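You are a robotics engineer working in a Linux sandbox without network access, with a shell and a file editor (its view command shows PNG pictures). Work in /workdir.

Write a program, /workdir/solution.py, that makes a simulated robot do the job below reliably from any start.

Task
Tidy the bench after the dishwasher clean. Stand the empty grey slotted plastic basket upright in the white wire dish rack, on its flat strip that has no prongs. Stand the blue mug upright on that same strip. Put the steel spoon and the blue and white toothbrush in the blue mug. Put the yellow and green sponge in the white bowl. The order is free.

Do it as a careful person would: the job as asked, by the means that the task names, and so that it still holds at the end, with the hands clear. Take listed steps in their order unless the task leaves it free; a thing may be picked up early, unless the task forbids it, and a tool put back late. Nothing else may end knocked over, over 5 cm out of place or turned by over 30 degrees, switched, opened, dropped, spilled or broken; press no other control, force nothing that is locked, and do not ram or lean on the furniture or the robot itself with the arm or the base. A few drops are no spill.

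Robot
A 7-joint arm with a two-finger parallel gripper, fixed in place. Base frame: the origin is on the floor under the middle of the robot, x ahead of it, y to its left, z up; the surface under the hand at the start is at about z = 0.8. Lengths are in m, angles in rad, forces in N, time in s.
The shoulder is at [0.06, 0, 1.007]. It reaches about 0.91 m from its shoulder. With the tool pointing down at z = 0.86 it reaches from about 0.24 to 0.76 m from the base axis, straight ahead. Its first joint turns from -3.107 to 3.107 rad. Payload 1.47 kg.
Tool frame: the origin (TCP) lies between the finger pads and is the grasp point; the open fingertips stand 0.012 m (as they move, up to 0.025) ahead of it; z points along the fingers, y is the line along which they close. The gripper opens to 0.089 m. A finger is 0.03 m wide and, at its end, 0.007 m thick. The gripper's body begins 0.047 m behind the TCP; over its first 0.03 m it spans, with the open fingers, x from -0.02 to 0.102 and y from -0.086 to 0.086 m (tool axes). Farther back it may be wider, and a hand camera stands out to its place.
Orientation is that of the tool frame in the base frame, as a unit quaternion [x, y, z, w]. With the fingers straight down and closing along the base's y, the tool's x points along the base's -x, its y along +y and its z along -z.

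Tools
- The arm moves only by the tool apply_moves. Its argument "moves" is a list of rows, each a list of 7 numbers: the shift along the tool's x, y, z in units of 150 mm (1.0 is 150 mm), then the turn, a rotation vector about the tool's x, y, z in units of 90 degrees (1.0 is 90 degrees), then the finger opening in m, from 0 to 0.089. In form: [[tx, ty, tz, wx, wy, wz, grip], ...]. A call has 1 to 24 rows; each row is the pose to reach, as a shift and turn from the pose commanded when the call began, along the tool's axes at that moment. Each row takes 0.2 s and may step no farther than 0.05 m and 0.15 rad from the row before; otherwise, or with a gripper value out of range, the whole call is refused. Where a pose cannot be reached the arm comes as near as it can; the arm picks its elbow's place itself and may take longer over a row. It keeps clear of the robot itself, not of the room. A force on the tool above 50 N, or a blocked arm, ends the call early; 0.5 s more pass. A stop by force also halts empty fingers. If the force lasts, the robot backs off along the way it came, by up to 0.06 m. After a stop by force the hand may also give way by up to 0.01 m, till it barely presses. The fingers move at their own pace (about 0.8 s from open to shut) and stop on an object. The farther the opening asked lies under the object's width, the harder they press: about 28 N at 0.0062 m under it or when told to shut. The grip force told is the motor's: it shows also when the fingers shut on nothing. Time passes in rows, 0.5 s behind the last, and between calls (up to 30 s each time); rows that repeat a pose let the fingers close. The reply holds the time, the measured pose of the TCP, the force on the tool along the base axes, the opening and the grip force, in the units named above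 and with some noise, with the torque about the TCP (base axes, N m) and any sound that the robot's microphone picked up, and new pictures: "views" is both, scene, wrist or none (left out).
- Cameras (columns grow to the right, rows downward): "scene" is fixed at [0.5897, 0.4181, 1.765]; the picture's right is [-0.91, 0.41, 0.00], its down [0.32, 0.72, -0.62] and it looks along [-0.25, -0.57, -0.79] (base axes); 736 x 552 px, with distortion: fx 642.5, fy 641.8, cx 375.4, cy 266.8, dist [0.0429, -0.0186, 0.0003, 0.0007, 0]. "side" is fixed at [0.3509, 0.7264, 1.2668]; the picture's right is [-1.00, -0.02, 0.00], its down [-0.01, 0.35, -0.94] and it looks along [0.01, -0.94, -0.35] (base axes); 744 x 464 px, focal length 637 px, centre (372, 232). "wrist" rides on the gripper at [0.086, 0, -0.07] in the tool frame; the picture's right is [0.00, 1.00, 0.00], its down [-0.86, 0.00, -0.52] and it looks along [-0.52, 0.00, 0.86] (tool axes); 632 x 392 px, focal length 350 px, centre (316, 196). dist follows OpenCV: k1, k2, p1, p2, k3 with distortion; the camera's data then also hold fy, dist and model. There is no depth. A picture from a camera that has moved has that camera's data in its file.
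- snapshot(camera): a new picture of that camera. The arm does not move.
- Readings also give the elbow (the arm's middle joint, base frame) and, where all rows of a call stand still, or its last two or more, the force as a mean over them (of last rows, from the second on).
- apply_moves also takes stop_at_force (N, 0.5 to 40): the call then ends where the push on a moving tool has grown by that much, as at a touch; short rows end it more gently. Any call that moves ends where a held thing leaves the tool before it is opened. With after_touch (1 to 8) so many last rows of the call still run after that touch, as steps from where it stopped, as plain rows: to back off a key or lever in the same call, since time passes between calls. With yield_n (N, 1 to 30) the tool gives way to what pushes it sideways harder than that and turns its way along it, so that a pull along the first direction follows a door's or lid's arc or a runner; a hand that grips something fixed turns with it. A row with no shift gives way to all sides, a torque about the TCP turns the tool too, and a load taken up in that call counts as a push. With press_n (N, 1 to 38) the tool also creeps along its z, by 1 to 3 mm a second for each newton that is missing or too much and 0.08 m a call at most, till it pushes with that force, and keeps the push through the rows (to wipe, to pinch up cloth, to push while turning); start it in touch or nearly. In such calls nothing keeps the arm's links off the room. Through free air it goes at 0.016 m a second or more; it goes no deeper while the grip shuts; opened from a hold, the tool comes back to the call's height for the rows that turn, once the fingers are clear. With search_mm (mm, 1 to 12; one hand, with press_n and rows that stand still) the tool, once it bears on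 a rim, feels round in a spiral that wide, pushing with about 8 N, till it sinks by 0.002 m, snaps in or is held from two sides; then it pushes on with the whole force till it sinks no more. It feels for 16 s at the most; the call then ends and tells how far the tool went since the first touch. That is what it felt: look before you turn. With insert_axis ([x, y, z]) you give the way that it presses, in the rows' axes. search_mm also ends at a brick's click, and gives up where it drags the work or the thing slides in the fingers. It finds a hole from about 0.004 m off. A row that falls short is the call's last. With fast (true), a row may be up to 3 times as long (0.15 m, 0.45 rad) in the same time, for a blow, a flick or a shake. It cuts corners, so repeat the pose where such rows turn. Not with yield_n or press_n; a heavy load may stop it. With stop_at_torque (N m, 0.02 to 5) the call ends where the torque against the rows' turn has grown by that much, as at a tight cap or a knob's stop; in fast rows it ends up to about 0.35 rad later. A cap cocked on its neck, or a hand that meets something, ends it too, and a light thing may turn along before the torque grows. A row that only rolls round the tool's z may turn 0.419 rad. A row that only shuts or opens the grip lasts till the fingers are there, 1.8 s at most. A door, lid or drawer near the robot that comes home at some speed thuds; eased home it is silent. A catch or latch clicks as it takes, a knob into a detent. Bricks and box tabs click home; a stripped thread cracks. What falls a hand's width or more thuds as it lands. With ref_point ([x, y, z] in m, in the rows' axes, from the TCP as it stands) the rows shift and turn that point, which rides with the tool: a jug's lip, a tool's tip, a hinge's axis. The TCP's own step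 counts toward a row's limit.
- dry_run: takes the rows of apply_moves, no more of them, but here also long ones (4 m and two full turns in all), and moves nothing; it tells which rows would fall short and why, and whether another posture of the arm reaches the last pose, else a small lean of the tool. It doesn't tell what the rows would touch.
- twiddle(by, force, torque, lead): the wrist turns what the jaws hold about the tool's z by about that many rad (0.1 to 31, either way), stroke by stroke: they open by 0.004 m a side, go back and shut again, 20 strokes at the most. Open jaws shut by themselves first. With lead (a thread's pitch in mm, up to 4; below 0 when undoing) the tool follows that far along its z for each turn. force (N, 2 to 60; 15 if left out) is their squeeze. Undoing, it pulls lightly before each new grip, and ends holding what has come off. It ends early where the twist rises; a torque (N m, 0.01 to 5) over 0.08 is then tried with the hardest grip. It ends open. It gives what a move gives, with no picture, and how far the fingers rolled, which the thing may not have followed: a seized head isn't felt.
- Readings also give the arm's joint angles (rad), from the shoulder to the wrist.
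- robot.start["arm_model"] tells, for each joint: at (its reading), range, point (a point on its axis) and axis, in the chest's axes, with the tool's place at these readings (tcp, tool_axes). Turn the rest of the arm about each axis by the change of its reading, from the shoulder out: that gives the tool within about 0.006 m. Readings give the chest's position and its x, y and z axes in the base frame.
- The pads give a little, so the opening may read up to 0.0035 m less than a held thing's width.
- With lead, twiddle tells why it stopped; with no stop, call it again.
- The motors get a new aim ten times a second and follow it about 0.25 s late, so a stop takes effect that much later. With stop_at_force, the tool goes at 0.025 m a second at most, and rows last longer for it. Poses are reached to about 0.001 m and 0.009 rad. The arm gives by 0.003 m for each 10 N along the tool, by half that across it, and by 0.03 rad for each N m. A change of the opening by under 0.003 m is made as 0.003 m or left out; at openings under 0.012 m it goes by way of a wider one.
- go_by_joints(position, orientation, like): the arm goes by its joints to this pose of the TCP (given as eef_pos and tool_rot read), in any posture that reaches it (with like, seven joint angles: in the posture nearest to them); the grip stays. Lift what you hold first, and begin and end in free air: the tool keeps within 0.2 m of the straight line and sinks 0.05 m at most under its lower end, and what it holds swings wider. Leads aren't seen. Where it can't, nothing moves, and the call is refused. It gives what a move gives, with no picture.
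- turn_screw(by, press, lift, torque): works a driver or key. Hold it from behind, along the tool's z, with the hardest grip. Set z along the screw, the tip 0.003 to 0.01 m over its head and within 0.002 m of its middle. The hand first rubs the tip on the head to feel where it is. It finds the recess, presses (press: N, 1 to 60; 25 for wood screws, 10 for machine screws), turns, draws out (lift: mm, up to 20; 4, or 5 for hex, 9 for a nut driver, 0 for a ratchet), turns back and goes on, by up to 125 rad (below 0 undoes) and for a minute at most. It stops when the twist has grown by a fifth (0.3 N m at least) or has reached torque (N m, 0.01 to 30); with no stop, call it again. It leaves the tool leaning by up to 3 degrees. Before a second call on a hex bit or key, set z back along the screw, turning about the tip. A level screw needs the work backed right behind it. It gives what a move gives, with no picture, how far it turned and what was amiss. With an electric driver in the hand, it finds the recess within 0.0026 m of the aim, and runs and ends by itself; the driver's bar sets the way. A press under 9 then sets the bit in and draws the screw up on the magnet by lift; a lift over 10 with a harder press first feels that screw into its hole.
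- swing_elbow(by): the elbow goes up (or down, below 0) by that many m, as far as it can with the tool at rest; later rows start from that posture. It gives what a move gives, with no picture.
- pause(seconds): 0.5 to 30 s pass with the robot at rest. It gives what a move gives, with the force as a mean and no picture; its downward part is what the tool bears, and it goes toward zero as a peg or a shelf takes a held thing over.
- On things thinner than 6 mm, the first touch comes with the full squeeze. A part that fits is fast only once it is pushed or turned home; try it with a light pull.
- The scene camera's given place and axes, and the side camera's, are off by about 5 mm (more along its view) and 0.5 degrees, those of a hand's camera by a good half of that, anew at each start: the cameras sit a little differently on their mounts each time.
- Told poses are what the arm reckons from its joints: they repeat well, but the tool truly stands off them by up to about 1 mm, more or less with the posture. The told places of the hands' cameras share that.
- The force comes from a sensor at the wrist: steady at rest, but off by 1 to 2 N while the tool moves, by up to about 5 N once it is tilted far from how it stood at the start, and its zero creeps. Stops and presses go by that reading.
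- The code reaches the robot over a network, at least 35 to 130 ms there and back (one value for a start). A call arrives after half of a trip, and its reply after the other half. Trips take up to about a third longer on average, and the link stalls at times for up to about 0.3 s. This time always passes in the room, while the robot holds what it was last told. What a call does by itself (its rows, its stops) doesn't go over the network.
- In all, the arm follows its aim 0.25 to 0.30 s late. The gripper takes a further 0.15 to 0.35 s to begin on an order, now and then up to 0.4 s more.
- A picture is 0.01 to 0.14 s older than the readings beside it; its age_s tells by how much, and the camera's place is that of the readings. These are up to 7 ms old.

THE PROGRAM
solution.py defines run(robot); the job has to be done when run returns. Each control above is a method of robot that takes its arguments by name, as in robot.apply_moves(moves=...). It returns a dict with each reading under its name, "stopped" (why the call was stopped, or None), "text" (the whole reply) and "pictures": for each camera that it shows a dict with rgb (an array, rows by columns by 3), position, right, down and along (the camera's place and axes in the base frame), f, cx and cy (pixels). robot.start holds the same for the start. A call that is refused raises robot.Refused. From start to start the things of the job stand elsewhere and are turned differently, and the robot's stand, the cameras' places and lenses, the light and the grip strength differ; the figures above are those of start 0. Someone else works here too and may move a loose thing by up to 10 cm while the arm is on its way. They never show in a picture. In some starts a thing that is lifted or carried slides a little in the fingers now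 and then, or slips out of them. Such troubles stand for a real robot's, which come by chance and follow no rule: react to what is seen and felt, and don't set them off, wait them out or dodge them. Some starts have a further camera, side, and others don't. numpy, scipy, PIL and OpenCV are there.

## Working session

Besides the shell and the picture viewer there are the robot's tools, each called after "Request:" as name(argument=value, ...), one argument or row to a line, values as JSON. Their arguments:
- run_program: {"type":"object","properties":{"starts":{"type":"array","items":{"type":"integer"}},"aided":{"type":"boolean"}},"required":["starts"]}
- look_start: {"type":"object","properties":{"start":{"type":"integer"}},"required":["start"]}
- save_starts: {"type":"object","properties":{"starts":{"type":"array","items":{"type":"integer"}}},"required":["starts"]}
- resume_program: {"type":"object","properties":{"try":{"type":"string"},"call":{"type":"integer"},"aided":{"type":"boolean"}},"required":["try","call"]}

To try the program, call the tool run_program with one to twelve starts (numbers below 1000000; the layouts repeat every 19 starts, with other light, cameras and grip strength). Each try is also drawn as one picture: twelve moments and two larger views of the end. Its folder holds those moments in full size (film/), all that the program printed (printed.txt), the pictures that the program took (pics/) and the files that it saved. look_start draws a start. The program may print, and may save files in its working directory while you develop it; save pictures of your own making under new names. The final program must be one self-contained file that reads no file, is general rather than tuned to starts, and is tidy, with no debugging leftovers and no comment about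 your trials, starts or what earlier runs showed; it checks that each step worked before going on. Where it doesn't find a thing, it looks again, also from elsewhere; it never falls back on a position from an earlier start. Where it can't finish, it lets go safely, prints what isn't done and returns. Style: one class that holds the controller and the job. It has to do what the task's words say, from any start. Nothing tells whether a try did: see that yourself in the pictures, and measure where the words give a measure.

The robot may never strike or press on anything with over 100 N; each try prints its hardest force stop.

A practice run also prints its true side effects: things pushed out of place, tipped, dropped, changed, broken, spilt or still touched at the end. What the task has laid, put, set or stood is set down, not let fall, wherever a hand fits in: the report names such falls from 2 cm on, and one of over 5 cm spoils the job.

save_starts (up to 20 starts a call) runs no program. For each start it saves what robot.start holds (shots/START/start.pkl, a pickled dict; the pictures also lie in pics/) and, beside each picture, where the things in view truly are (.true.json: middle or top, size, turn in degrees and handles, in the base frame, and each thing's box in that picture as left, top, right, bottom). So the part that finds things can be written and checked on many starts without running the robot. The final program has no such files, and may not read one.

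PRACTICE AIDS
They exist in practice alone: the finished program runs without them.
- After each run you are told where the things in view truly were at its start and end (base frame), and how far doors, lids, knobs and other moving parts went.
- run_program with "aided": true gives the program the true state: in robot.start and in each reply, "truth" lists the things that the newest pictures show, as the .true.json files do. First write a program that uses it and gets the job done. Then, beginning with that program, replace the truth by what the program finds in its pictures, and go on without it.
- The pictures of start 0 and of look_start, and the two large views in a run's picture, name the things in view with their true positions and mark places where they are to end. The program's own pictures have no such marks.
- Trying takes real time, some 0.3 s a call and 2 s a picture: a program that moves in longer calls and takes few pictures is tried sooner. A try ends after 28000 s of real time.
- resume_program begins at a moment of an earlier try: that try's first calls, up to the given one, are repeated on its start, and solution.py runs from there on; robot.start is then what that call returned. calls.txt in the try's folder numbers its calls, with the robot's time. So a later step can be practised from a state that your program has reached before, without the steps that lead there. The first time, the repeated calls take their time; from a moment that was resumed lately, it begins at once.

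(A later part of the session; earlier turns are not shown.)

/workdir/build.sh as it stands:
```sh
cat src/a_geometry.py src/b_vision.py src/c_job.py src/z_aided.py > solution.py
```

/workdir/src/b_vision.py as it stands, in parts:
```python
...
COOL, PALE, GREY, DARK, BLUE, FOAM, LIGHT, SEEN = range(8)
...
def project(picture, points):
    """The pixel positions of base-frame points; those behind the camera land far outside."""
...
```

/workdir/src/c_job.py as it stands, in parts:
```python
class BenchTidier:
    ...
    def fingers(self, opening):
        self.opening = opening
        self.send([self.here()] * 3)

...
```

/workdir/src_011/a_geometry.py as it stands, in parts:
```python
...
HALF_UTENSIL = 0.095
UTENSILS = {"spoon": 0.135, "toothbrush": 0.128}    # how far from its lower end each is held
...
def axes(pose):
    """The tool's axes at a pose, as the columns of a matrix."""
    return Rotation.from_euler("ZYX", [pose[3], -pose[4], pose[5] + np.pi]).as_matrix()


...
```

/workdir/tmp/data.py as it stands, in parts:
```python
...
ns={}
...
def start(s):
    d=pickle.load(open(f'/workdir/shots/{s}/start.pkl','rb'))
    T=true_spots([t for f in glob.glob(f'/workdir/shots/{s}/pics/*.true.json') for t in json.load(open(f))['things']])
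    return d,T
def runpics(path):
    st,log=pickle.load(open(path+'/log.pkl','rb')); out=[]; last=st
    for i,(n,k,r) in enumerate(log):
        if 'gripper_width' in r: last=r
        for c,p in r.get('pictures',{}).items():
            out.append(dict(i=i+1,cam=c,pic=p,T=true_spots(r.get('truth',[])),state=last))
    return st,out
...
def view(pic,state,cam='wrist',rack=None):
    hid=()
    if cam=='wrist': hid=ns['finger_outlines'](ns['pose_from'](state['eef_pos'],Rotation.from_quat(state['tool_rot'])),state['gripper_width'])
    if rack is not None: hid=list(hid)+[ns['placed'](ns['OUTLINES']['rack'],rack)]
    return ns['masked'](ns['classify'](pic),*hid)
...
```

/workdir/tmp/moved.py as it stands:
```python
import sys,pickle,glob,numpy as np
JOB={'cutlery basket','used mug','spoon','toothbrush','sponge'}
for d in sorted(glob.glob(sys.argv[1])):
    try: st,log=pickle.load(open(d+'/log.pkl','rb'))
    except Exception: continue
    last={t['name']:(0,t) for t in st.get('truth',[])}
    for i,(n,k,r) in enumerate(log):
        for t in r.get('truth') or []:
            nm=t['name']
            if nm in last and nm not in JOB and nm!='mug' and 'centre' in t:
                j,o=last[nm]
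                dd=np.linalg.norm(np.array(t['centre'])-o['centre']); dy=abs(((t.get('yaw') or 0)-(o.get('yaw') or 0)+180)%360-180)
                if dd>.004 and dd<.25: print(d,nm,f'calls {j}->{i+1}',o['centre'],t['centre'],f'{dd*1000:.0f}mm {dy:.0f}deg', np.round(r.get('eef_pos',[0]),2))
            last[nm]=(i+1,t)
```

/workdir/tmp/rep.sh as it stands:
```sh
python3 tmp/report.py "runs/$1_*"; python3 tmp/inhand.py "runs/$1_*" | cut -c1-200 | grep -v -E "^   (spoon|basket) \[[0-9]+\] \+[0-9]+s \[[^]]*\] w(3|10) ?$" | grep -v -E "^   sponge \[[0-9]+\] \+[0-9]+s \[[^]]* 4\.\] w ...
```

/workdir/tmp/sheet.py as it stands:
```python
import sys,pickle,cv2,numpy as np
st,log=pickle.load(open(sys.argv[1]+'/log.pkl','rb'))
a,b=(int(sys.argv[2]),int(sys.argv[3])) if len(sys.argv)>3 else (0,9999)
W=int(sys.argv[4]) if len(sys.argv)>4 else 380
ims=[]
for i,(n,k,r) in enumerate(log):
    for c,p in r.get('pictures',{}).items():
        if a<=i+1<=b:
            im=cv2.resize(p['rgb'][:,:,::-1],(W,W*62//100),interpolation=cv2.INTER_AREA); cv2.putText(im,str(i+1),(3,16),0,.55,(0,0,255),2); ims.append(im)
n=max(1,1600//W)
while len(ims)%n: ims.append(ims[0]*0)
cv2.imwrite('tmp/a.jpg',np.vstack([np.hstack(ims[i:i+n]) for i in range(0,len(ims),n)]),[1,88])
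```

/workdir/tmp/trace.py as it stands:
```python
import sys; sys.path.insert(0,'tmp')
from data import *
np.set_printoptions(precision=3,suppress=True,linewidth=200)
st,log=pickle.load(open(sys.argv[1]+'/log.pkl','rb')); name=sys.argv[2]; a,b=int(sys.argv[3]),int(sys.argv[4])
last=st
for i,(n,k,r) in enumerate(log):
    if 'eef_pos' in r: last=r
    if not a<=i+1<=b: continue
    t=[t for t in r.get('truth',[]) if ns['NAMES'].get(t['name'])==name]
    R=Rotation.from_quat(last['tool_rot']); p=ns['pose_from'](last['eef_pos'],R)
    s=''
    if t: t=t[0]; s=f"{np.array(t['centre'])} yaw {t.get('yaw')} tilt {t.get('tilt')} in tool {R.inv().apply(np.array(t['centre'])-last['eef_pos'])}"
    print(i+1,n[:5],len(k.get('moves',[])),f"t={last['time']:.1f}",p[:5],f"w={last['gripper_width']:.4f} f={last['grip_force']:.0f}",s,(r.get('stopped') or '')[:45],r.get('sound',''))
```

```bash
cd /workdir && sh tmp/rep.sh 012 2>&1 | cut -c1-330 | head -60; python3 tmp/moved.py 'runs/012_*' | head
```

```text
012_start37 t=616  b(42,-0,t0) m(-154,-23,t0) s(29,z0.909) t(32,z0.913) sp(2) F5
      [100 t=185] the spoon slipped from the fingers [ 0.37 -0.29  0.86 -2.86  0.17  0.  ]
      [119 t=221] the spoon slipped from the fingers [ 0.46 -0.15  0.94 -1.71  0.87  0.  ]
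      [142 t=260] the spoon slipped from the fingers [ 0.49 -0.34  1.1  -1.38  1.4   0.02]
      [162 t=294] the spoon slipped from the fingers [ 0.47 -0.16  0.88  1.55  0.33  0.01]
      [274 t=495] the hand met something on its way to the mug [ 0.41 -0.47  1.    1.62 -0.08 -0.05]
      [291 t=532] the fingers missed the mug [ 0.41 -0.47  0.91  1.81 -0.01  0.01]
      Not done: the toothbrush in the mug (the toothbrush is nowhere to be seen).
012_start52 t=285  b(39,4,t0) m(-141,3,t0) s(28,z0.907) t(14,z0.919) sp(4) F4
012_start57 t=336  b(73,-2,t0) m(-142,-2,t0) s(29,z0.907) t(12,z0.918) sp(6) F4
      [104 t=192] the spoon slipped from the fingers [ 0.39 -0.22  0.89 -2.52  0.41 -0.01]
012_start58 t=404  b(45,-1,t0) m(-151,1,t0) s(27,z0.907) t(46,z0.907) sp(6) F4
      Not done: the toothbrush in the mug (the toothbrush is nowhere to be seen).
012_start59 t=296  b(44,-4,t0) m(-154,-1,t0) s(28,z0.908) t(8,z0.919) sp(13) F3
012_start60 t=329  b(40,1,t0) m(-149,2,t0) s(28,z0.907) t(13,z0.919) sp(6) F3
      [16 t=33] the basket slipped from the fingers [ 0.54  0.34  1.08  0.71  0.26 -0.01]
012_start61 t=301  b(36,-0,t0) m(-144,2,t0) s(28,z0.907) t(14,z0.919) sp(3) F6
012_start62 t=299  b(39,-0,t0) m(-149,2,t0) s(28,z0.907) t(25,z0.915) sp(6) F5
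012_start63 t=300  b(42,0,t0) m(-145,1,t0) s(28,z0.907) t(12,z0.918) sp(2) F3
012_start64 t=314  b(43,-1,t0) m(-145,-0,t0) s(28,z0.907) t(14,z0.918) sp(4) F4
012_start65 t=677  b(34,-14,t0) m(-145,-2,t0) s(30,z0.908) t(23,z0.913) sp(0) F12
      [129 t=248] the toothbrush slipped from the fingers [ 0.42 -0.05  0.86  0.17 -0.01 -0.  ]
      [151 t=286] the toothbrush slipped from the fingers [ 0.46 -0.06  0.9  -0.84  0.33 -0.  ]
      [201 t=373] the basket slipped from the fingers [ 0.4  -0.64  1.1  -1.64  0.58  0.11]
      [224 t=409] the basket slipped from the fingers [ 0.4  -0.65  1.1  -1.63  0.6   0.12]
      [246 t=450] the arm stopped short (None) [ 0.41 -0.58  1.1  -1.6   0.55  0.08]
      [302 t=545] the hand met something on its way to the mug [ 0.4  -0.45  0.97  0.55  0.   -0.  ]
      [318 t=574] the hand met something on its way to the mug [ 0.4  -0.45  0.94 -2.62 -0.    0.01]
      [334 t=602] the hand met something on its way to the mug [ 0.41 -0.42  0.91 -1.76  0.    0.  ]
      Not done: the basket on the rack's strip (the basket is nowhere to be seen).
012_start71 t=290  b(39,-4,t0) m(-147,-4,t0) s(28,z0.908) t(10,z0.920) sp(4) F3
37 mug [42] +6s [1. 2. 5.] w7 [44] +12s [ 0. -1. 4.] w7 spoon SLIP [100] +2s z=0.87 None spoon SLIP [119] +4s z=0.94 None spoon SLIP [142] +7s z=1.10 thud spoon SLIP [162] +1s z=0.88 None toothbrush [210] +6s [-4. 0. 14.] w9
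57 mug [44] +5s [-0. 1. 4.] w8 spoon SLIP [104] +2s z=0.89 None
58 basket [16] +6s [-3. 7. 1.] w10 [18] +11s [ 2. -7. 1.] w10 mug [42] +6s [-0. -0. 4.] w7 toothbrush [128] +6s [-5. -0. 16.] w8 [132] +14s [ 6. 0. 13.] w8
59 mug [44] +6s [ 2. 1. 15.] w8 
60 basket SLIP [16] +1s z=1.08 None mug [63] +7s [-0. 0. 4.] w7 [64] +12s [0. 1. 5.] w7
61 spoon [108] +8s [4. 0. 2.] w11
65 toothbrush SLIP [129] +3s z=0.86 None toothbrush SLIP [151] +3s z=0.90 None basket SLIP [201] +2s z=1.10 None basket SLIP [224] +2s z=1.10 None basket [242] +4s [ -5. 53. -47.] w10 [243] +6s [ 6. 8. -4.] w10
runs/012_start65 dish rack calls 241->242 [0.49, -0.57, 0.863] [0.439, -0.57, 0.927] 82mm 0deg [ 0.4  -0.61  1.04]
runs/012_start65 dish rack calls 242->243 [0.439, -0.57, 0.927] [0.424, -0.57, 0.937] 18mm 0deg [ 0.41 -0.61  1.01]
runs/012_start65 dish rack calls 243->244 [0.424, -0.57, 0.937] [0.433, -0.57, 0.932] 10mm 0deg [ 0.42 -0.6   1.01]
runs/012_start65 dish rack calls 244->245 [0.433, -0.57, 0.932] [0.474, -0.57, 0.89] 59mm 0deg [ 0.42 -0.6   1.02]
runs/012_start65 dish rack calls 245->246 [0.474, -0.57, 0.89] [0.49, -0.57, 0.863] 31mm 0deg [ 0.41 -0.58  1.1 ]
```

```bash
cd /workdir && grep -v feel runs/012_start65/debug.txt | cut -c1-130 | awk 'NR>6' | sed -n '1,16p;38,66p'; python3 tmp/sheet.py runs/012_start65 176 250 320
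```

```text
[5 t=16] match rack 0.13 0.83 [ 0.486 -0.599  0.81   4.703] err 29mm -1deg z=1.10
[8 t=23] match basket 0.13 0.91 [ 0.523 -0.205  0.8    3.054] err 7mm -0deg z=1.10
[11 t=26] match basket 0.13 0.97 [ 0.523 -0.203  0.8    3.054] err 6mm -0deg z=1.09
[13 t=30] match basket 0.13 0.83 [ 0.524 -0.206  0.8    3.058] err 7mm 0deg z=1.02
[15 t=35] grip basket 0.0095 19.9
[19 t=46] release basket [ 0.403 -0.638  0.996 -1.574  0.438  0.002]
[25 t=55] match rack 0.13 0.88 [ 0.488 -0.57   0.801  4.708] err 2mm -0deg z=1.10
[28 t=59] match basket 0.13 0.82 [ 0.398 -0.644  0.824  1.57 ] err 6mm 1deg z=1.10
[31 t=62] match rack 0.13 0.88 [ 0.487 -0.57   0.8    4.708] err 3mm -0deg z=1.10
[35 t=70] match mug 0.13 1.08 [ 0.475 -0.05   0.8    3.434] err 5mm -1deg z=1.10
[38 t=75] match mug 0.13 1.08 [ 0.474 -0.049  0.8    3.288] err 5mm -10deg z=1.00
[40 t=79] match mug 0.13 0.86 [ 0.475 -0.049  0.8    3.34 ] err 5mm -7deg z=0.93
[42 t=84] grip mug 0.0076 19.7
[46 t=100] release mug [ 0.429 -0.453  0.902  0.786  0.002  0.004]
[53 t=112] match rack 0.13 0.82 [ 0.486 -0.57   0.8    4.703] err 4mm -1deg z=1.10
[56 t=116] match mug 0.13 1.07 [ 0.403 -0.428  0.824  4.836] err 2mm 1deg z=1.10
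[128 t=245] grip toothbrush 0.0104 19.6
[129 t=248] TROUBLE the toothbrush slipped from the fingers | stopped in row 12: the held thing left the tool; the commanded pose 
[136 t=260] match mug 0.13 0.96 [ 0.403 -0.428  0.824  4.754] err 2mm -4deg z=1.10
[139 t=264] match toothbrush 0.13 1.03 [ 0.371 -0.062  0.8    3.63 ] err 2mm 1deg z=1.10
[142 t=267] match toothbrush 0.13 1.04 [ 0.366 -0.064  0.8    3.624] err 7mm 1deg z=1.10
[145 t=272] match toothbrush 0.13 1.05 [ 0.37  -0.064  0.8    3.625] err 2mm 1deg z=0.94
[147 t=276] match toothbrush 0.13 1.05 [ 0.369 -0.064  0.8    3.613] err 4mm 0deg z=0.88
[150 t=282] grip toothbrush 0.0104 20.2
[151 t=286] TROUBLE the toothbrush slipped from the fingers | stopped in row 14: the held thing left the tool; the commanded pose 
[159 t=299] match mug 0.13 0.96 [ 0.403 -0.428  0.824  4.754] err 2mm -4deg z=1.10
[162 t=304] match toothbrush 0.13 0.94 [ 0.44  -0.044  0.8    2.32 ] err 6mm -2deg z=1.10
[166 t=307] match toothbrush 0.13 1.03 [ 0.442 -0.044  0.8    2.343] err 3mm -1deg z=1.10
[169 t=312] match toothbrush 0.13 1.00 [ 0.446 -0.045  0.8    2.349] err 1mm -0deg z=0.94
[171 t=316] match toothbrush 0.13 0.94 [ 0.443 -0.046  0.8    2.388] err 2mm 2deg z=0.88
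[174 t=322] grip toothbrush 0.0101 19.6
[179 t=338] release toothbrush [ 0.402 -0.429  0.972 -1.572  1.275 -0.022]
[186 t=349] match mug 0.13 0.99 [ 0.402 -0.428  0.824  4.836] err 3mm 1deg z=1.10
[189 t=352] match rack 0.13 0.81 [ 0.486 -0.57   0.799  4.708] err 4mm -0deg z=1.10
[192 t=357] match basket 0.13 0.82 [ 0.397 -0.644  0.824  1.566] err 7mm 1deg z=1.10
[196 t=362] match basket 0.13 0.73 [ 0.407 -0.642  0.824  1.562] err 4mm 0deg z=1.11
[198 t=366] match basket 0.13 0.83 [ 0.399 -0.641  0.824  1.548] err 6mm -0deg z=1.04
[200 t=372] grip basket 0.0095 20.3
[201 t=373] TROUBLE the basket slipped from the fingers | stopped in row 5: the held thing left the tool; the commanded pose is no
[208 t=383] match rack 0.13 0.81 [ 0.487 -0.57   0.801  4.708] err 3mm -0deg z=1.10
[211 t=387] match basket 0.13 0.91 [ 0.397 -0.651  0.824  1.575] err 2mm 0deg z=1.10
[214 t=390] match basket 0.13 0.73 [ 0.397 -0.677  0.824  1.588] err 24mm 1deg z=1.12
[217 t=394] match basket 0.13 0.91 [ 0.396 -0.651  0.824  1.579] err 2mm 0deg z=1.10
[220 t=397] match basket 0.13 0.73 [ 0.397 -0.677  0.824  1.588] err 24mm 1deg z=1.12
[223 t=407] grip basket 0.0095 20.2
```

View /workdir/tmp/a.jpg

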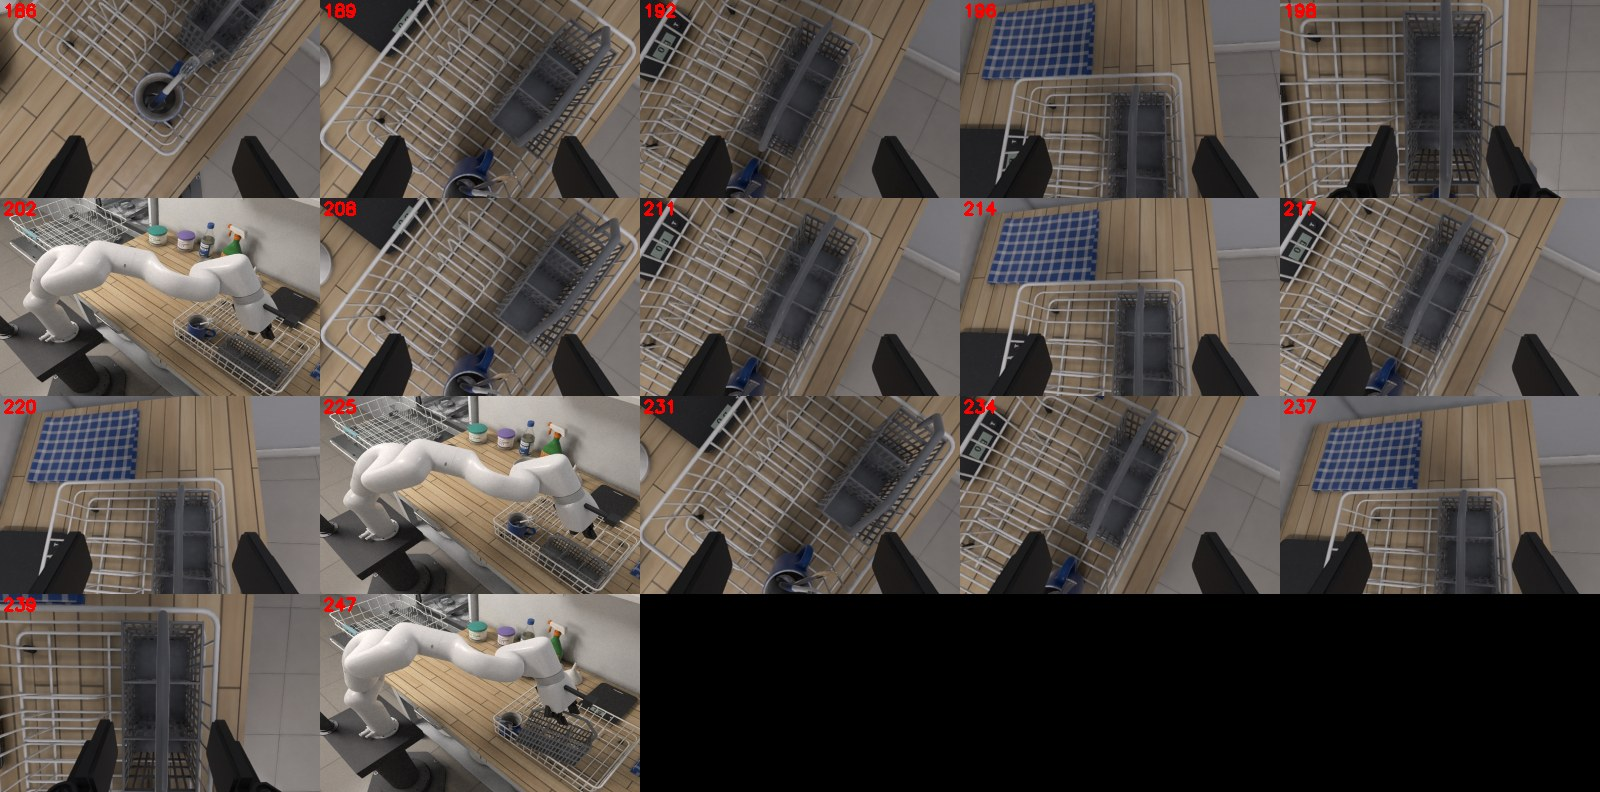

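```bash
cd /workdir && python3 tmp/trace.py runs/012_start58 toothbrush 126 140 | cut -c1-175; python3 tmp/trace.py runs/012_start37 toothbrush 208 222 | cut -c1-175;  python3 tmp/trace.py runs/012_start37 mug 208 300 | awk '{k=$0; sub(/.*f=[0-9]+ /,"",k); sub(/in tool.*/,"",k); if(k!=p) print $1,$2,k; p=k}' | head -12; python3 - <<'E'
import pickle,cv2,numpy as np
ims=[]
for d,lo,hi in (('runs/012_start58',135,146),('runs/012_start37',215,230),('runs/012_start37',255,272)):
    st,log=pickle.load(open(d+'/log.pkl','rb'))
    n=0
    for i,(nm,k,r) in enumerate(log):
        if lo<=i+1<=hi and 'wrist' in r.get('pictures',{}) and n<2:
            im=r['pictures']['wrist']['rgb'][:,:,::-1].copy(); cv2.putText(im,f'{d[-2:]} {i+1}',(3,16),0,.55,(0,0,255),2); ims.append(im[40:340,120:520]); n+=1
while len(ims)%3: ims.append(ims[0]*0)
cv2.imwrite('tmp/a.jpg',cv2.resize(np.vstack([np.hstack(ims[i:i+3]) for i in range(0,len(ims),3)]),None,fx=1.3,fy=1.3))
import json,glob
print([t for f in glob.glob('shots/0/pics/*scene.true.json') for t in json.load(open(f))['things'] if t['name']=='drainer'])
E
```

```text
126 apply 10 t=238.3 [ 0.404  0.163  0.825 -0.801 -0.004] w=0.0318 f=0 [0.386 0.184 0.808] yaw -44.0 tilt 0 in tool [-0.028 -0.002  0.017] stopped in row 7: the force on the t
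127 apply 3 t=240.1 [ 0.404  0.163  0.825 -0.801 -0.004] w=0.0105 f=28 [0.385 0.182 0.808] yaw -45.0 tilt 1 in tool [-0.027  0.     0.017]  
128 apply 24 t=245.6 [ 0.611  0.157  1.09  -0.598  1.403] w=0.0080 f=28 [0.634 0.142 1.053] yaw 146.0 tilt 104 in tool [-0.032 -0.     0.033]  
129 apply 4 t=247.0 [ 0.658  0.057  1.087 -0.752  1.392] w=0.0080 f=28 [0.677 0.038 1.05 ] yaw 135.0 tilt 103 in tool [-0.032  0.     0.033]  
130 apply 1 t=247.9 [ 0.658  0.055  1.089 -0.827  1.396] w=0.0080 f=28 [0.677 0.036 1.052] yaw 137.0 tilt 104 in tool [-0.032  0.     0.033]  
131 apply 13 t=251.1 [ 0.659  0.056  1.028 -0.774  1.398] w=0.0080 f=28 [0.678 0.037 0.991] yaw 136.0 tilt 104 in tool [-0.032  0.     0.033]  
132 apply 14 t=254.6 [ 0.659  0.054  0.96  -0.773  1.256] w=0.0084 f=28 [0.684 0.029 0.921] yaw 134.0 tilt 114 in tool [-0.026  0.     0.046]  
133 apply 8 t=256.9 [ 0.659  0.056  0.945 -0.797  1.26 ] w=0.0084 f=29 [0.686 0.029 0.908] yaw 136.0 tilt 117 in tool [-0.024  0.     0.047]  
134 apply 3 t=258.7 [ 0.659  0.056  0.944 -0.781  1.256] w=0.0347 f=0 [0.686 0.029 0.907] yaw 136.0 tilt 118 in tool [-0.023  0.     0.048]  
135 apply 6 t=260.6 [ 0.611  0.103  0.985 -0.781  1.256] w=0.0347 f=0 [0.686 0.029 0.907] yaw 136.0 tilt 118 in tool [-0.042  0.     0.124]  
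136 apply 3 t=262.8 [ 0.612  0.103  0.985 -0.783  1.257] w=0.0889 f=0 [0.686 0.029 0.907] yaw 136.0 tilt 118 in tool [-0.042  0.001  0.124]  
137 apply 6 t=264.6 [ 0.611  0.103  1.08  -0.781  0.523] w=0.0889 f=0 [0.686 0.029 0.907] yaw 136.0 tilt 118 in tool [0.005 0.001 0.202]  
138 apply 8 t=267.1 [0.619 0.052 1.101 0.096 0.539] w=0.0889 f=0 [0.686 0.029 0.907] yaw 136.0 tilt 118 in tool [-0.044  0.028  0.199]  
139 go_by 0 t=268.4 [0.619 0.052 1.1   0.096 0.539] w=0.0889 f=0 [0.686 0.029 0.907] yaw 136.0 tilt 118 in tool [-0.044  0.028  0.199]  
140 apply 1 t=269.2 [0.619 0.052 1.1   0.091 0.541] w=0.0889 f=0 [0.686 0.029 0.907] yaw 136.0 tilt 118 in tool [-0.044  0.029  0.199]  
208 apply 10 t=377.1 [ 0.319 -0.117  0.825  0.265 -0.002] w=0.0323 f=0 [ 0.288 -0.123  0.808] yaw 14.0 tilt 0 in tool [-0.032 -0.003  0.017] stopped in row 6: the force on the
209 apply 3 t=378.9 [ 0.32  -0.117  0.825  0.265 -0.002] w=0.0099 f=26 [ 0.288 -0.125  0.808] yaw 14.0 tilt 2 in tool [-0.032 -0.001  0.017]  
210 apply 24 t=385.2 [ 0.453 -0.376  1.088  0.088  1.397] w=0.0089 f=26 [ 0.477 -0.373  1.047] yaw -173.0 tilt 103 in tool [-0.036 -0.     0.031]  
211 apply 4 t=386.8 [ 0.397 -0.475  1.088 -0.047  1.398] w=0.0089 f=26 [ 0.421 -0.477  1.048] yaw 175.0 tilt 103 in tool [-0.035 -0.     0.031]  
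212 apply 1 t=387.6 [ 0.396 -0.474  1.089 -0.09   1.396] w=0.0089 f=26 [ 0.42  -0.476  1.049] yaw 176.0 tilt 103 in tool [-0.036 -0.     0.031]  
213 apply 13 t=391.6 [ 0.397 -0.475  1.029 -0.081  1.396] w=0.0089 f=26 [ 0.42  -0.477  0.989] yaw 176.0 tilt 103 in tool [-0.035  0.     0.03 ]  
214 apply 14 t=395.4 [ 0.398 -0.475  0.961 -0.085  1.261] w=0.0089 f=26 [ 0.416 -0.476  0.918] yaw 177.0 tilt 96 in tool [-0.036  0.     0.031] stopped in row 14: the force on
215 apply 3 t=397.0 [ 0.397 -0.474  0.961 -0.085  1.261] w=0.0347 f=0 [ 0.428 -0.476  0.901] yaw 177.0 tilt 124 in tool [-0.048 -0.     0.048]  
216 apply 6 t=398.8 [ 0.331 -0.469  1.002 -0.085  1.261] w=0.0347 f=0 [ 0.428 -0.476  0.901] yaw 177.0 tilt 124 in tool [-0.066 -0.     0.124]  
217 apply 3 t=400.8 [ 0.33  -0.469  1.002 -0.085  1.261] w=0.0888 f=0 [ 0.428 -0.476  0.901] yaw 177.0 tilt 124 in tool [-0.067 -0.     0.124]  
218 apply 6 t=402.6 [ 0.331 -0.469  1.08  -0.088  0.518] w=0.0888 f=0 [ 0.428 -0.476  0.901] yaw 177.0 tilt 124 in tool [-0.004 -0.002  0.204]  
219 apply 8 t=404.8 [ 0.373 -0.441  1.101 -0.955  0.546] w=0.0888 f=0 [ 0.428 -0.476  0.901] yaw 177.0 tilt 124 in tool [-0.053 -0.025  0.202]  
220 go_by 0 t=408.4 [ 0.372 -0.441  1.101 -0.954  0.543] w=0.0888 f=0 [ 0.428 -0.476  0.901] yaw 177.0 tilt 124 in tool [-0.052 -0.025  0.203]  
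221 apply 1 t=409.2 [ 0.374 -0.442  1.1   -0.953  0.54 ] w=0.0888 f=0 [ 0.428 -0.476  0.901] yaw 177.0 tilt 124 in tool [-0.052 -0.024  0.201]  
222 snaps 0 t=409.2 [ 0.374 -0.442  1.1   -0.953  0.54 ] w=0.0888 f=0 [ 0.428 -0.476  0.901] yaw 177.0 tilt 124 in tool [-0.052 -0.024  0.201]  
208 apply [ 0.408 -0.487  0.871] yaw -47.0 tilt 0 
214 apply [ 0.391 -0.484  0.872] yaw -42.0 tilt 1 
215 apply [ 0.392 -0.484  0.871] yaw -42.0 tilt 0 
274 apply [ 0.392 -0.484  0.872] yaw -42.0 tilt 0 
276 apply [ 0.391 -0.485  0.871] yaw -43.0 tilt 0 
290 apply [ 0.393 -0.484  0.872] yaw -47.0 tilt 1 
291 apply [ 0.396 -0.487  0.873] yaw -54.0 tilt 4 
293 apply [ 0.395 -0.481  0.871] yaw -54.0 tilt 0 
[{'name': 'drainer', 'top': [0.407, -0.57, 0.824], 'size': [0.38, 0.134], 'yaw': -90.0}]
```

View /workdir/tmp/a.jpg

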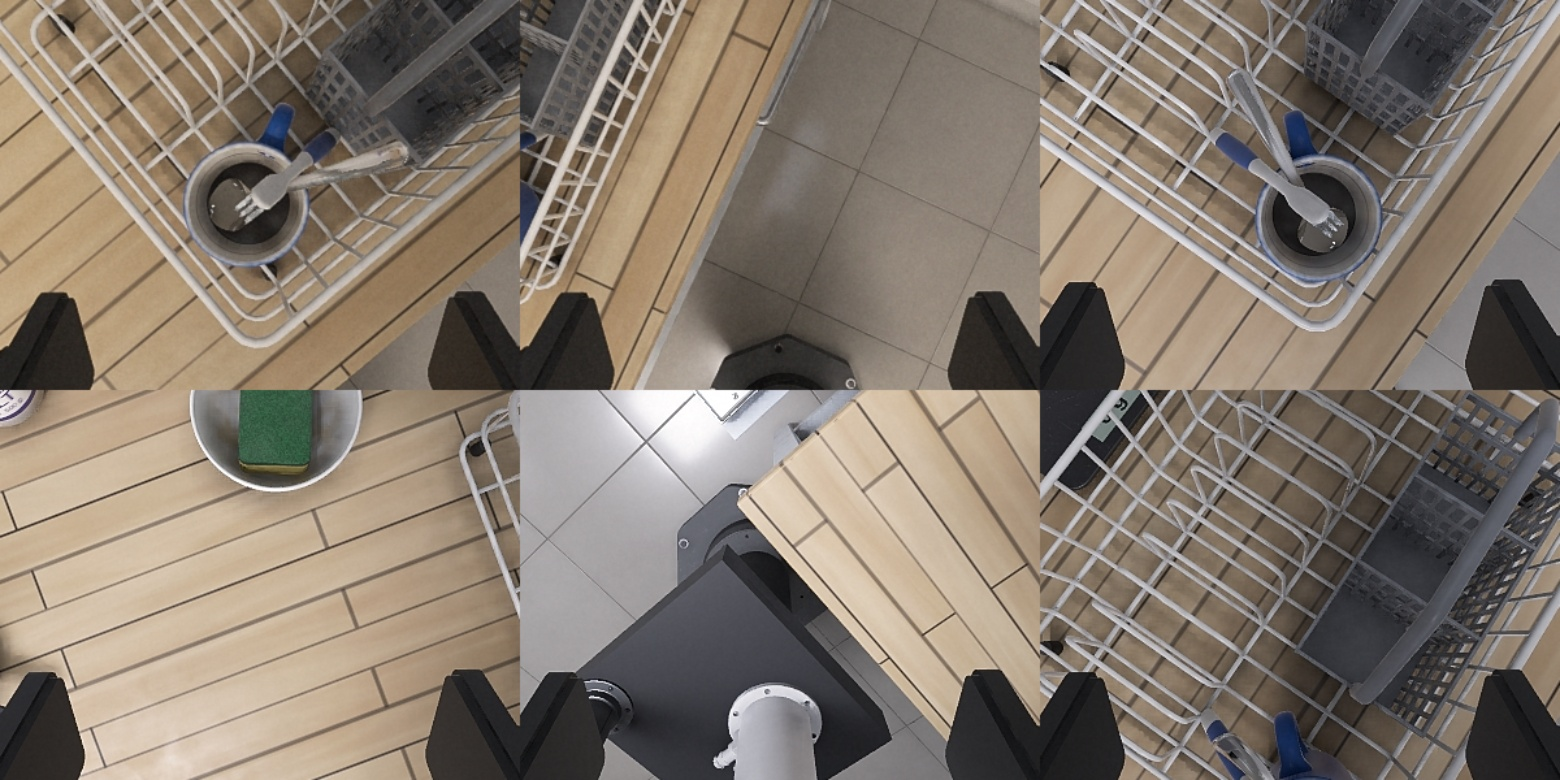

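```bash
cd /workdir && cat > tmp/pivots.py <<'E'
import sys; sys.path.insert(0,'tmp')
from data import *
import re
np.set_printoptions(precision=0,suppress=True,linewidth=200)
tot={'spoon':0,'toothbrush':0}; base={'spoon':[],'toothbrush':[]}
for d in sorted(glob.glob(sys.argv[1])):
    try: st,log=pickle.load(open(d+'/log.pkl','rb')); txt=open(d+'/debug.txt').read()
    except Exception: continue
    for m in re.finditer(r'\[(\d+) t=\d+\] release (spoon|toothbrush)',txt):
        i,name=int(m[1])-1,m[2]
        while i>0 and not (log[i][2].get('eef_pos',[0,0,0])[2]>1.07 and log[i][2].get('truth')): i-=1
        r=log[i][2]; t=[t for t in r['truth'] if ns['NAMES'].get(t['name'])==name]
        if not t or r['gripper_width']>.02: continue
        t=t[0]; R=Rotation.from_quat(r['tool_rot']); c=R.inv().apply(np.array(t['centre'])-r['eef_pos'])*1000
        tot[name]+=1
        row=[*c,t['tilt'],r['gripper_width']*1e4]
        odd=abs(t['tilt']-80)>4 or abs(c[0]+(40 if name=='spoon' else 33))>9 or abs(c[2]-17)>4
        if odd: print(d[5:],name,i+1,np.array(row))
        else: base[name].append(row)
print(tot)
for n in base: print(n,np.min(base[n],0),np.median(base[n],0),np.max(base[n],0))
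E
python3 tmp/pivots.py 'runs/0[01][01278]_*' | tail -40
```

```text
007_start10 spoon 93 [-72.   3.  34.  93.  36.]
008_start16 spoon 160 [-42.  -5.  11.  99.  29.]
008_start19 spoon 100 [-36.  -4.  16.  99.  28.]
008_start21 spoon 97 [-36.  -3.  16.  99.  27.]
008_start27 spoon 97 [-36.  -4.  16.  99.  29.]
008_start28 spoon 93 [-34.  -4.  16.  99.  29.]
010_start37 spoon 130 [-38.   4.  18. 100.  26.]
010_start41 spoon 107 [-31.  -0.  17.  81. 108.]
010_start44 spoon 121 [-38.  -4.  22.  99.  28.]
010_start45 spoon 104 [-35.  -4.  19.  99.  27.]
010_start46 spoon 99 [-37.  -3.  18.  99.  29.]
010_start47 spoon 105 [-35.  -4.  23.  99.  27.]
011_start37 spoon 141 [-36.  -4.  18.  99.  26.]
011_start47 spoon 116 [-37.  -5.  16.  99.  27.]
011_start51 spoon 101 [-32.  -4.  16.  99.  29.]
011_start52 spoon 128 [-31.  -0.  18.  83. 108.]
011_start53 toothbrush 290 [-31.   4.  18.  92.  76.]
011_start54 toothbrush 153 [-68.  -1.  19.  77. 100.]
011_start56 spoon 195 [-48.  -0.  16.  98. 115.]
012_start37 spoon 184 [-37.  -4.  17.  99.  26.]
012_start37 toothbrush 212 [-36.  -0.  31. 103.  89.]
012_start58 spoon 103 [-34.  -5.  22. 100.  28.]
012_start58 toothbrush 130 [-32.   0.  33. 104.  80.]
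012_start59 spoon 103 [-34.  -4.  16. 100.  29.]
012_start71 spoon 98 [-30.   1.  17.  81. 104.]
{'spoon': 54, 'toothbrush': 55}
spoon [-43.  -2.  15.  81. 104.] [-34.  -0.  17.  81. 108.] [-32.   1.  20.  83. 113.]
toothbrush [-38.  -1.  14.  79.  95.] [-32.  -0.  17.  80. 100.] [-24.   1.  19.  81. 109.]
```

```bash
cd /workdir && cat > solution.py <<'E'
import pickle
def run(robot):
    r = robot.snapshot(camera='wrist')
    pickle.dump(({k: v for k, v in robot.start.items() if k != 'pictures'}, r), open('held.pkl', 'wb'))
E
grep -n "release\|grip" runs/012_start59/debug.txt runs/012_start62/debug.txt | grep -E "spoon|tooth" | cut -c1-110
```

```text
runs/012_start59/debug.txt:52:[100 t=187] grip spoon 0.0109 26.2
runs/012_start59/debug.txt:56:[106 t=205] release spoon [ 0.681  0.099  0.961 -0.722  1.254  0.001]
runs/012_start59/debug.txt:65:[127 t=237] grip toothbrush 0.0102 25.9
runs/012_start59/debug.txt:69:[133 t=255] release toothbrush [ 0.686  0.096  0.951 -0.725  1.265  0.007]
runs/012_start62/debug.txt:53:[100 t=190] grip spoon 0.0112 27.9
runs/012_start62/debug.txt:57:[106 t=207] release spoon [ 0.41  -0.473  0.963 -1.792  1.257 -0.01 ]
runs/012_start62/debug.txt:66:[127 t=238] grip toothbrush 0.0099 28.5
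runs/012_start62/debug.txt:70:[133 t=256] release toothbrush [ 0.411 -0.47   0.957 -1.82   1.26   0.017]
```

Request:
resume_program(
  try="012_start58",
  call=130,
  aided=true,
)

```text
start 58: the program ran to its end; ended at 248 s after 1 calls; force stops 0; side effects: small brush is still touched; picture: runs/013_start58/film.png
truly, at the start (base frame, m): cutlery basket middle [0.588, 0.302, 0.891], turned -50.0 degrees; drainer top [0.761, -0.045, 0.824], turned -45.0 degrees; used mug middle [0.22, 0.321, 0.847], turned -85.0 degrees; spoon middle [0.52, 0.144, 0.809], turned 41.0 degrees; toothbrush middle [0.386, 0.184, 0.808], turned -44.0 degrees; sponge middle [0.535, 0.523, 0.816]; used cereal bowl middle [0.726, 0.466, 0.834], turned -45.0 degrees
truly, at the end (base frame, m): cutlery basket middle [0.792, -0.078, 0.915], turned -135.0 degrees; drainer top [0.761, -0.045, 0.824], turned -45.0 degrees; used mug middle [0.676, 0.052, 0.871], turned -18.0 degrees; spoon middle [0.674, 0.036, 0.907], turned 115.0 degrees; toothbrush middle [0.677, 0.036, 1.052], turned 137.0 degrees; sponge middle [0.721, 0.462, 0.842]; used cereal bowl middle [0.726, 0.466, 0.834], turned -44.0 degrees; dish rack middle [0.82, 0.014, 0.863], turned -45.0 degrees
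truly, parts that move: spray bottle trigger turns from 0 (shut) to 20 (open) degrees: -0 at the start, -0 to -0 on the way, -0 at the end; left bench drawer slides from 0 (shut) to 420 (open) mm: 0 at the start, 0 to 0 on the way, 0 at the end; right bench drawer slides from 0 (shut) to 420 (open) mm: 0 at the start, 0 to 0 on the way, 0 at the end
```

Request:
resume_program(
  try="012_start37",
  call=212,
  aided=true,
)

```text
start 37: the program ran to its end; ended at 388 s after 1 calls; force stops 0; side effects: small brush is still touched; picture: runs/014_start37/film.png
truly, at the start (base frame, m): cutlery basket middle [0.529, -0.252, 0.891], turned -95.0 degrees; drainer top [0.407, -0.62, 0.824], turned -90.0 degrees; used mug middle [0.352, 0.038, 0.847], turned 55.0 degrees; spoon middle [0.369, -0.316, 0.809], turned -4.0 degrees; toothbrush middle [0.288, -0.123, 0.808], turned 14.0 degrees; sponge middle [0.581, -0.067, 0.816]; used cereal bowl middle [0.72, -0.26, 0.834], turned -90.0 degrees; dish rack middle [0.49, -0.62, 0.863], turned -90.0 degrees
truly, at the end (base frame, m): cutlery basket middle [0.407, -0.662, 0.915], turned -180.0 degrees; drainer top [0.407, -0.62, 0.824], turned -90.0 degrees; used mug middle [0.408, -0.487, 0.871], turned -47.0 degrees; spoon middle [0.42, -0.486, 0.906], turned 152.0 degrees; toothbrush middle [0.42, -0.476, 1.049], turned 176.0 degrees; sponge middle [0.718, -0.259, 0.841]; used cereal bowl middle [0.72, -0.26, 0.834], turned -90.0 degrees; dish rack middle [0.49, -0.62, 0.863], turned -90.0 degrees
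truly, parts that move: kitchen scale tare button slides from 0 (shut) to 2 (open) mm: -0 at the start, -0 to -0 on the way, -0 at the end; spray bottle trigger turns from 0 (shut) to 20 (open) degrees: -0 at the start, -0 to -0 on the way, -0 at the end; left bench drawer slides from 0 (shut) to 420 (open) mm: 0 at the start, 0 to 0 on the way, 0 at the end; right bench drawer slides from 0 (shut) to 420 (open) mm: 0 at the start, 0 to 0 on the way, 0 at the end
```

Request:
resume_program(
  try="012_start58",
  call=103,
  aided=true,
)

```text
start 58: the program ran to its end; ended at 197 s after 1 calls; force stops 0; side effects: soda spoon is still touched; picture: runs/015_start58/film.png
truly, at the start (base frame, m): cutlery basket middle [0.588, 0.302, 0.891], turned -50.0 degrees; drainer top [0.761, -0.045, 0.824], turned -45.0 degrees; used mug middle [0.22, 0.321, 0.847], turned -85.0 degrees; spoon middle [0.52, 0.144, 0.809], turned 41.0 degrees; toothbrush middle [0.386, 0.184, 0.808], turned -44.0 degrees; sponge middle [0.535, 0.523, 0.816]; used cereal bowl middle [0.726, 0.466, 0.834], turned -45.0 degrees
truly, at the end (base frame, m): cutlery basket middle [0.792, -0.078, 0.915], turned -135.0 degrees; drainer top [0.761, -0.045, 0.824], turned -45.0 degrees; used mug middle [0.678, 0.049, 0.872], turned -18.0 degrees; spoon middle [0.664, 0.055, 1.06], turned 70.0 degrees; toothbrush middle [0.386, 0.184, 0.808], turned -44.0 degrees; sponge middle [0.721, 0.462, 0.842]; used cereal bowl middle [0.726, 0.466, 0.834], turned -44.0 degrees; dish rack middle [0.82, 0.014, 0.863], turned -45.0 degrees
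truly, parts that move: spray bottle trigger turns from 0 (shut) to 20 (open) degrees: -0 at the start, -0 to -0 on the way, -0 at the end; left bench drawer slides from 0 (shut) to 420 (open) mm: 0 at the start, 0 to 0 on the way, 0 at the end; right bench drawer slides from 0 (shut) to 420 (open) mm: 0 at the start, 0 to 0 on the way, 0 at the end
```

Request:
resume_program(
  try="011_start54",
  call=153,
  aided=true,
)

```text
start 54: the program ran to its end; ended at 289 s after 1 calls; force stops 0; side effects: small brush is still touched; picture: runs/016_start54/film.png
truly, at the start (base frame, m): cutlery basket middle [0.529, -0.202, 0.891], turned -95.0 degrees; drainer top [0.407, -0.57, 0.824], turned -90.0 degrees; used mug middle [0.368, -0.001, 0.847], turned -108.0 degrees; spoon middle [0.369, -0.266, 0.809], turned -4.0 degrees; toothbrush middle [0.259, -0.094, 0.808], turned -108.0 degrees; sponge middle [0.741, 0.001, 0.816]; used cereal bowl middle [0.72, -0.21, 0.834], turned -90.0 degrees
truly, at the end (base frame, m): cutlery basket middle [0.404, -0.615, 0.915], turned 180.0 degrees; drainer top [0.407, -0.57, 0.824], turned -90.0 degrees; used mug middle [0.413, -0.445, 0.871], turned -65.0 degrees; spoon middle [0.399, -0.454, 0.907], turned 77.0 degrees; toothbrush middle [0.403, -0.436, 1.019], turned -104.0 degrees; sponge middle [0.72, -0.21, 0.84]; used cereal bowl middle [0.72, -0.21, 0.834], turned -90.0 degrees; dish rack middle [0.49, -0.57, 0.863], turned -90.0 degrees
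truly, parts that move: kitchen scale tare button slides from 0 (shut) to 2 (open) mm: -0 at the start, -0 to -0 on the way, -0 at the end; spray bottle trigger turns from 0 (shut) to 20 (open) degrees: -0 at the start, -0 to -0 on the way, -0 at the end; left bench drawer slides from 0 (shut) to 420 (open) mm: 0 at the start, 0 to 0 on the way, 0 at the end; right bench drawer slides from 0 (shut) to 420 (open) mm: 0 at the start, 0 to 0 on the way, 0 at the end
```

Request:
resume_program(
  try="012_start71",
  call=98,
  aided=true,
)

```text
start 71: the program ran to its end; ended at 186 s after 1 calls; force stops 0; side effects: soda spoon is still touched; picture: runs/017_start71/film.png
truly, at the start (base frame, m): cutlery basket middle [0.623, 0.196, 0.891], turned -50.0 degrees; drainer top [0.797, -0.15, 0.824], turned -45.0 degrees; used mug middle [0.441, 0.294, 0.847], turned 77.0 degrees; spoon middle [0.555, 0.038, 0.809], turned 41.0 degrees; toothbrush middle [0.438, 0.133, 0.808], turned 45.0 degrees; sponge middle [0.642, 0.466, 0.816]; used cereal bowl middle [0.764, 0.326, 0.834], turned -45.0 degrees
truly, at the end (base frame, m): cutlery basket middle [0.822, -0.18, 0.915], turned -135.0 degrees; used mug middle [0.709, -0.052, 0.872], turned -10.0 degrees; spoon middle [0.695, -0.056, 1.063], turned 113.0 degrees; toothbrush middle [0.438, 0.133, 0.808], turned 45.0 degrees; sponge middle [0.76, 0.325, 0.841]; used cereal bowl middle [0.764, 0.326, 0.834], turned -45.0 degrees; dish rack middle [0.856, -0.092, 0.863], turned -45.0 degrees
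truly, parts that move: spray bottle trigger turns from 0 (shut) to 20 (open) degrees: -0 at the start, -0 to -0 on the way, -0 at the end; left bench drawer slides from 0 (shut) to 420 (open) mm: 0 at the start, 0 to 0 on the way, 0 at the end; kitchen scale tare button slides from 0 (shut) to 2 (open) mm: -0 at the start, -0 to -0 on the way, -0 at the end; right bench drawer slides from 0 (shut) to 420 (open) mm: 0 at the start, 0 to 0 on the way, 0 at the end
```

Request:
resume_program(
  try="011_start53",
  call=290,
  aided=true,
)

```text
start 53: the program ran to its end; ended at 536 s after 1 calls; force stops 0; side effects: small brush is still touched; picture: runs/018_start53/film.png
truly, at the start (base frame, m): cutlery basket middle [0.579, 0.148, 0.891], turned -95.0 degrees; drainer top [0.47, -0.228, 0.824], turned -86.0 degrees; used mug middle [0.435, 0.449, 0.847], turned 96.0 degrees; spoon middle [0.419, 0.084, 0.809], turned -4.0 degrees; toothbrush middle [0.29, 0.211, 0.808], turned -86.0 degrees; sponge middle [0.556, 0.332, 0.816]; used cereal bowl middle [0.77, 0.14, 0.834], turned -90.0 degrees
truly, at the end (base frame, m): cutlery basket middle [0.469, -0.167, 0.915], turned -176.0 degrees; drainer top [0.47, -0.228, 0.824], turned -86.0 degrees; used mug middle [0.491, -0.333, 0.871], turned 59.0 degrees; spoon middle [0.508, -0.346, 0.907], turned 177.0 degrees; toothbrush middle [0.497, -0.354, 1.055], turned -10.0 degrees; sponge middle [0.769, 0.142, 0.841]; used cereal bowl middle [0.77, 0.14, 0.834], turned -90.0 degrees; dish rack middle [0.553, -0.222, 0.863], turned -86.0 degrees; kitchen scale tare button middle [0.764, -0.305, 0.819], slid to -0.0 (shut 0.0, open 0.002); right bench drawer middle [0.49, -0.363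, 0.674], slid to 0.0 (shut 0.0, open 0.42)
truly, parts that move: kitchen scale tare button slides from 0 (shut) to 2 (open) mm: -0 at the start, -0 to -0 on the way, -0 at the end; spray bottle trigger turns from 0 (shut) to 20 (open) degrees: -0 at the start, -0 to -0 on the way, -0 at the end; left bench drawer slides from 0 (shut) to 420 (open) mm: 0 at the start, 0 to 0 on the way, 0 at the end; right bench drawer slides from 0 (shut) to 420 (open) mm: 0 at the start, 0 to 0 on the way, 0 at the end; detergent flap release slides from 0 (shut) to 3 (open) mm: -0 at the start, -0 to -0 on the way, -0 at the end
```

```bash
cd /workdir && sh build.sh && ls runs | tail -7 && python3 - <<'E'
import pickle,cv2,numpy as np,glob
ims=[]
for d in ['013_start58','014_start37','018_start53','016_start54','015_start58','017_start71']:
    st,r=pickle.load(open(f'runs/{d}/held.pkl','rb'))
    im=r['pictures']['wrist']['rgb'][:,:,::-1][:,186:446].copy(); cv2.putText(im,d,(3,16),0,.55,(0,0,255),2); ims.append(im)
cv2.imwrite('tmp/a.jpg',np.hstack(ims),[1,92])
E
```

```text
012_start71
013_start58
014_start37
015_start58
016_start54
017_start71
018_start53
```

View /workdir/tmp/a.jpg

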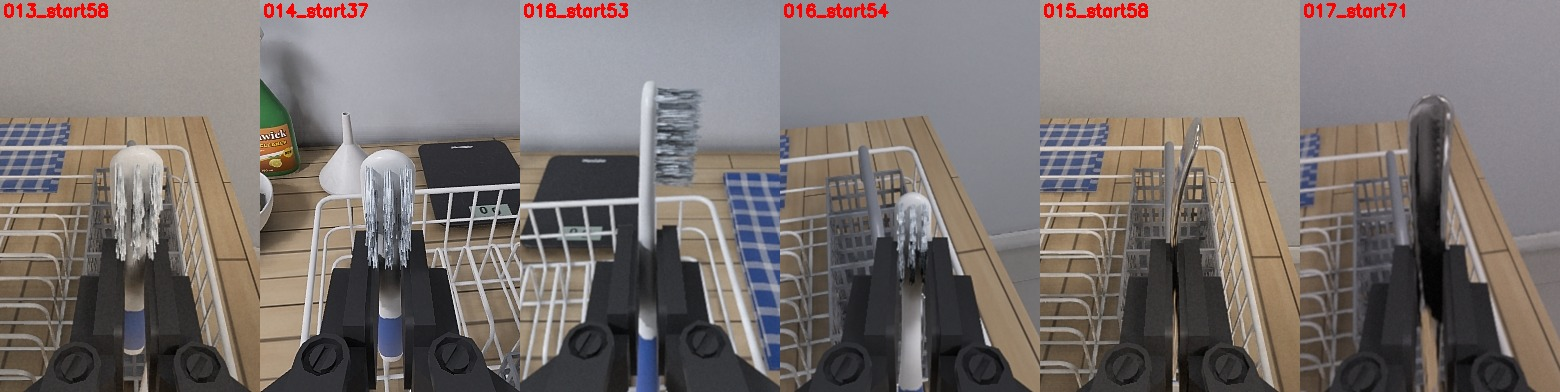

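```bash
cd /workdir && cat >> src/b_vision.py <<'E'


def toothbrush_seat(view, pose):
    """How far the held toothbrush has slid and swung, from its blue band between the fingers."""
    along = np.arange(0.02, 0.14, 0.001)
    band = UTENSILS["toothbrush"] - HALF_UTENSIL + np.array([0.0, 0.07])
    middle = int(view["cx"])
    blue = view["maps"][:, middle - 14:middle + 14, BLUE].mean(axis=1) > 0.25
    rows = np.arange(len(blue))
    fits = []
    for slide, swing in itertools.product(np.arange(-0.01, 0.05, 0.002), np.radians(np.arange(0, 50))):
        ends = np.outer(band + slide, [-np.cos(swing), 0, np.sin(swing)]) + [0, 0, PINCH]
        top, bottom = np.sort(project(view, ends @ axes(pose).T + pose[:3])[:, 1])
        wrong = (blue != ((rows > top) & (rows < bottom)))[rows > 0.7 * len(rows)].sum()
        fits.append((wrong + 100 * abs(slide) + 10 * swing, slide, swing))
    return min(fits)[1:]
E
python3 - <<'E'
import sys; sys.path.insert(0,'tmp')
from data import *
ns['PINCH']=.017
for d in ['013_start58','014_start37','018_start53','016_start54']:
    st,r=pickle.load(open(f'runs/{d}/held.pkl','rb'))
    v=ns['classify'](r['pictures']['wrist']); pose=ns['pose_from'](st['eef_pos'],Rotation.from_quat(st['tool_rot']))
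    b=v['maps'][:,302:330,4].mean(1); rows=np.nonzero(b[270:]>.25)[0]+270
    s,w=ns['toothbrush_seat'](v,pose); print(d,rows[[0,-1]] if len(rows) else None,b[270:].max().round(2),round(s,3),np.degrees(w).round())
np.set_printoptions(precision=3,suppress=True)
for d in ['012_start65','012_start57']:
    st,pics=runpics('runs/'+d); p=pics[0]; v=view(p['pic'],p['state']); T=p['T']['rack']
    print(open(f'runs/{d}/debug.txt').readline().strip(),T)
    g=ns['search']('rack',[ns['classify'](st['pictures']['scene'])],ns['WORKSPACE'],.7,.005)[0][1]
    for sc,s in ns['search']('rack',[v],np.r_[g[:2],.8],.13): print(round(sc,3),s)
    print('true',ns['refine']('rack',[v],T))
    cv2.imwrite(f'tmp/r{d[-2:]}.png',p['pic']['rgb'][:,:,::-1])
cv2.imwrite('tmp/a.jpg',np.hstack([cv2.imread('tmp/r65.png'),cv2.imread('tmp/r57.png')]))
E
```

```text
013_start58 [312 344] 0.71 0.002 25.0
014_start37 [318 355] 0.86 0.008 22.0
018_start53 [338 391] 0.78 -0.002 1.0
016_start54 [390 391] 0.76 0.03 0.0
[0 t=0] match rack 0.7 1.35 [ 0.485 -0.568  0.812  4.715] err 6mm 0deg z=1.17 [ 0.49  -0.57   0.8   -1.571]
0.827 [ 0.486 -0.599  0.81   4.703]
0.62 [ 0.486 -0.658  0.809  4.706]
0.407 [ 0.48  -0.548  0.795  1.569]
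0.365 [ 0.474 -0.569  0.799  3.142]
0.324 [ 0.476 -0.57   0.798 -0.005]
0.267 [ 0.472 -0.661  0.805  0.014]
true (np.float64(1.0842284706682956), array([ 0.487, -0.569,  0.81 , -1.573]))
[0 t=0] match rack 0.7 1.14 [ 0.496 -0.563  0.796  4.708] err 9mm -0deg z=1.14 [ 0.49  -0.57   0.8   -1.571]
1.133 [ 0.488 -0.57   0.809  4.717]
0.902 [ 0.488 -0.599  0.809  4.716]
0.86 [ 0.488 -0.539  0.808  4.717]
0.529 [ 0.514 -0.539  0.812  4.717]
0.347 [ 0.475 -0.57   0.795  3.139]
0.292 [ 0.472 -0.542  0.799  0.   ]
true (np.float64(1.1325662641196508), array([ 0.488, -0.569,  0.809, -1.566]))
```

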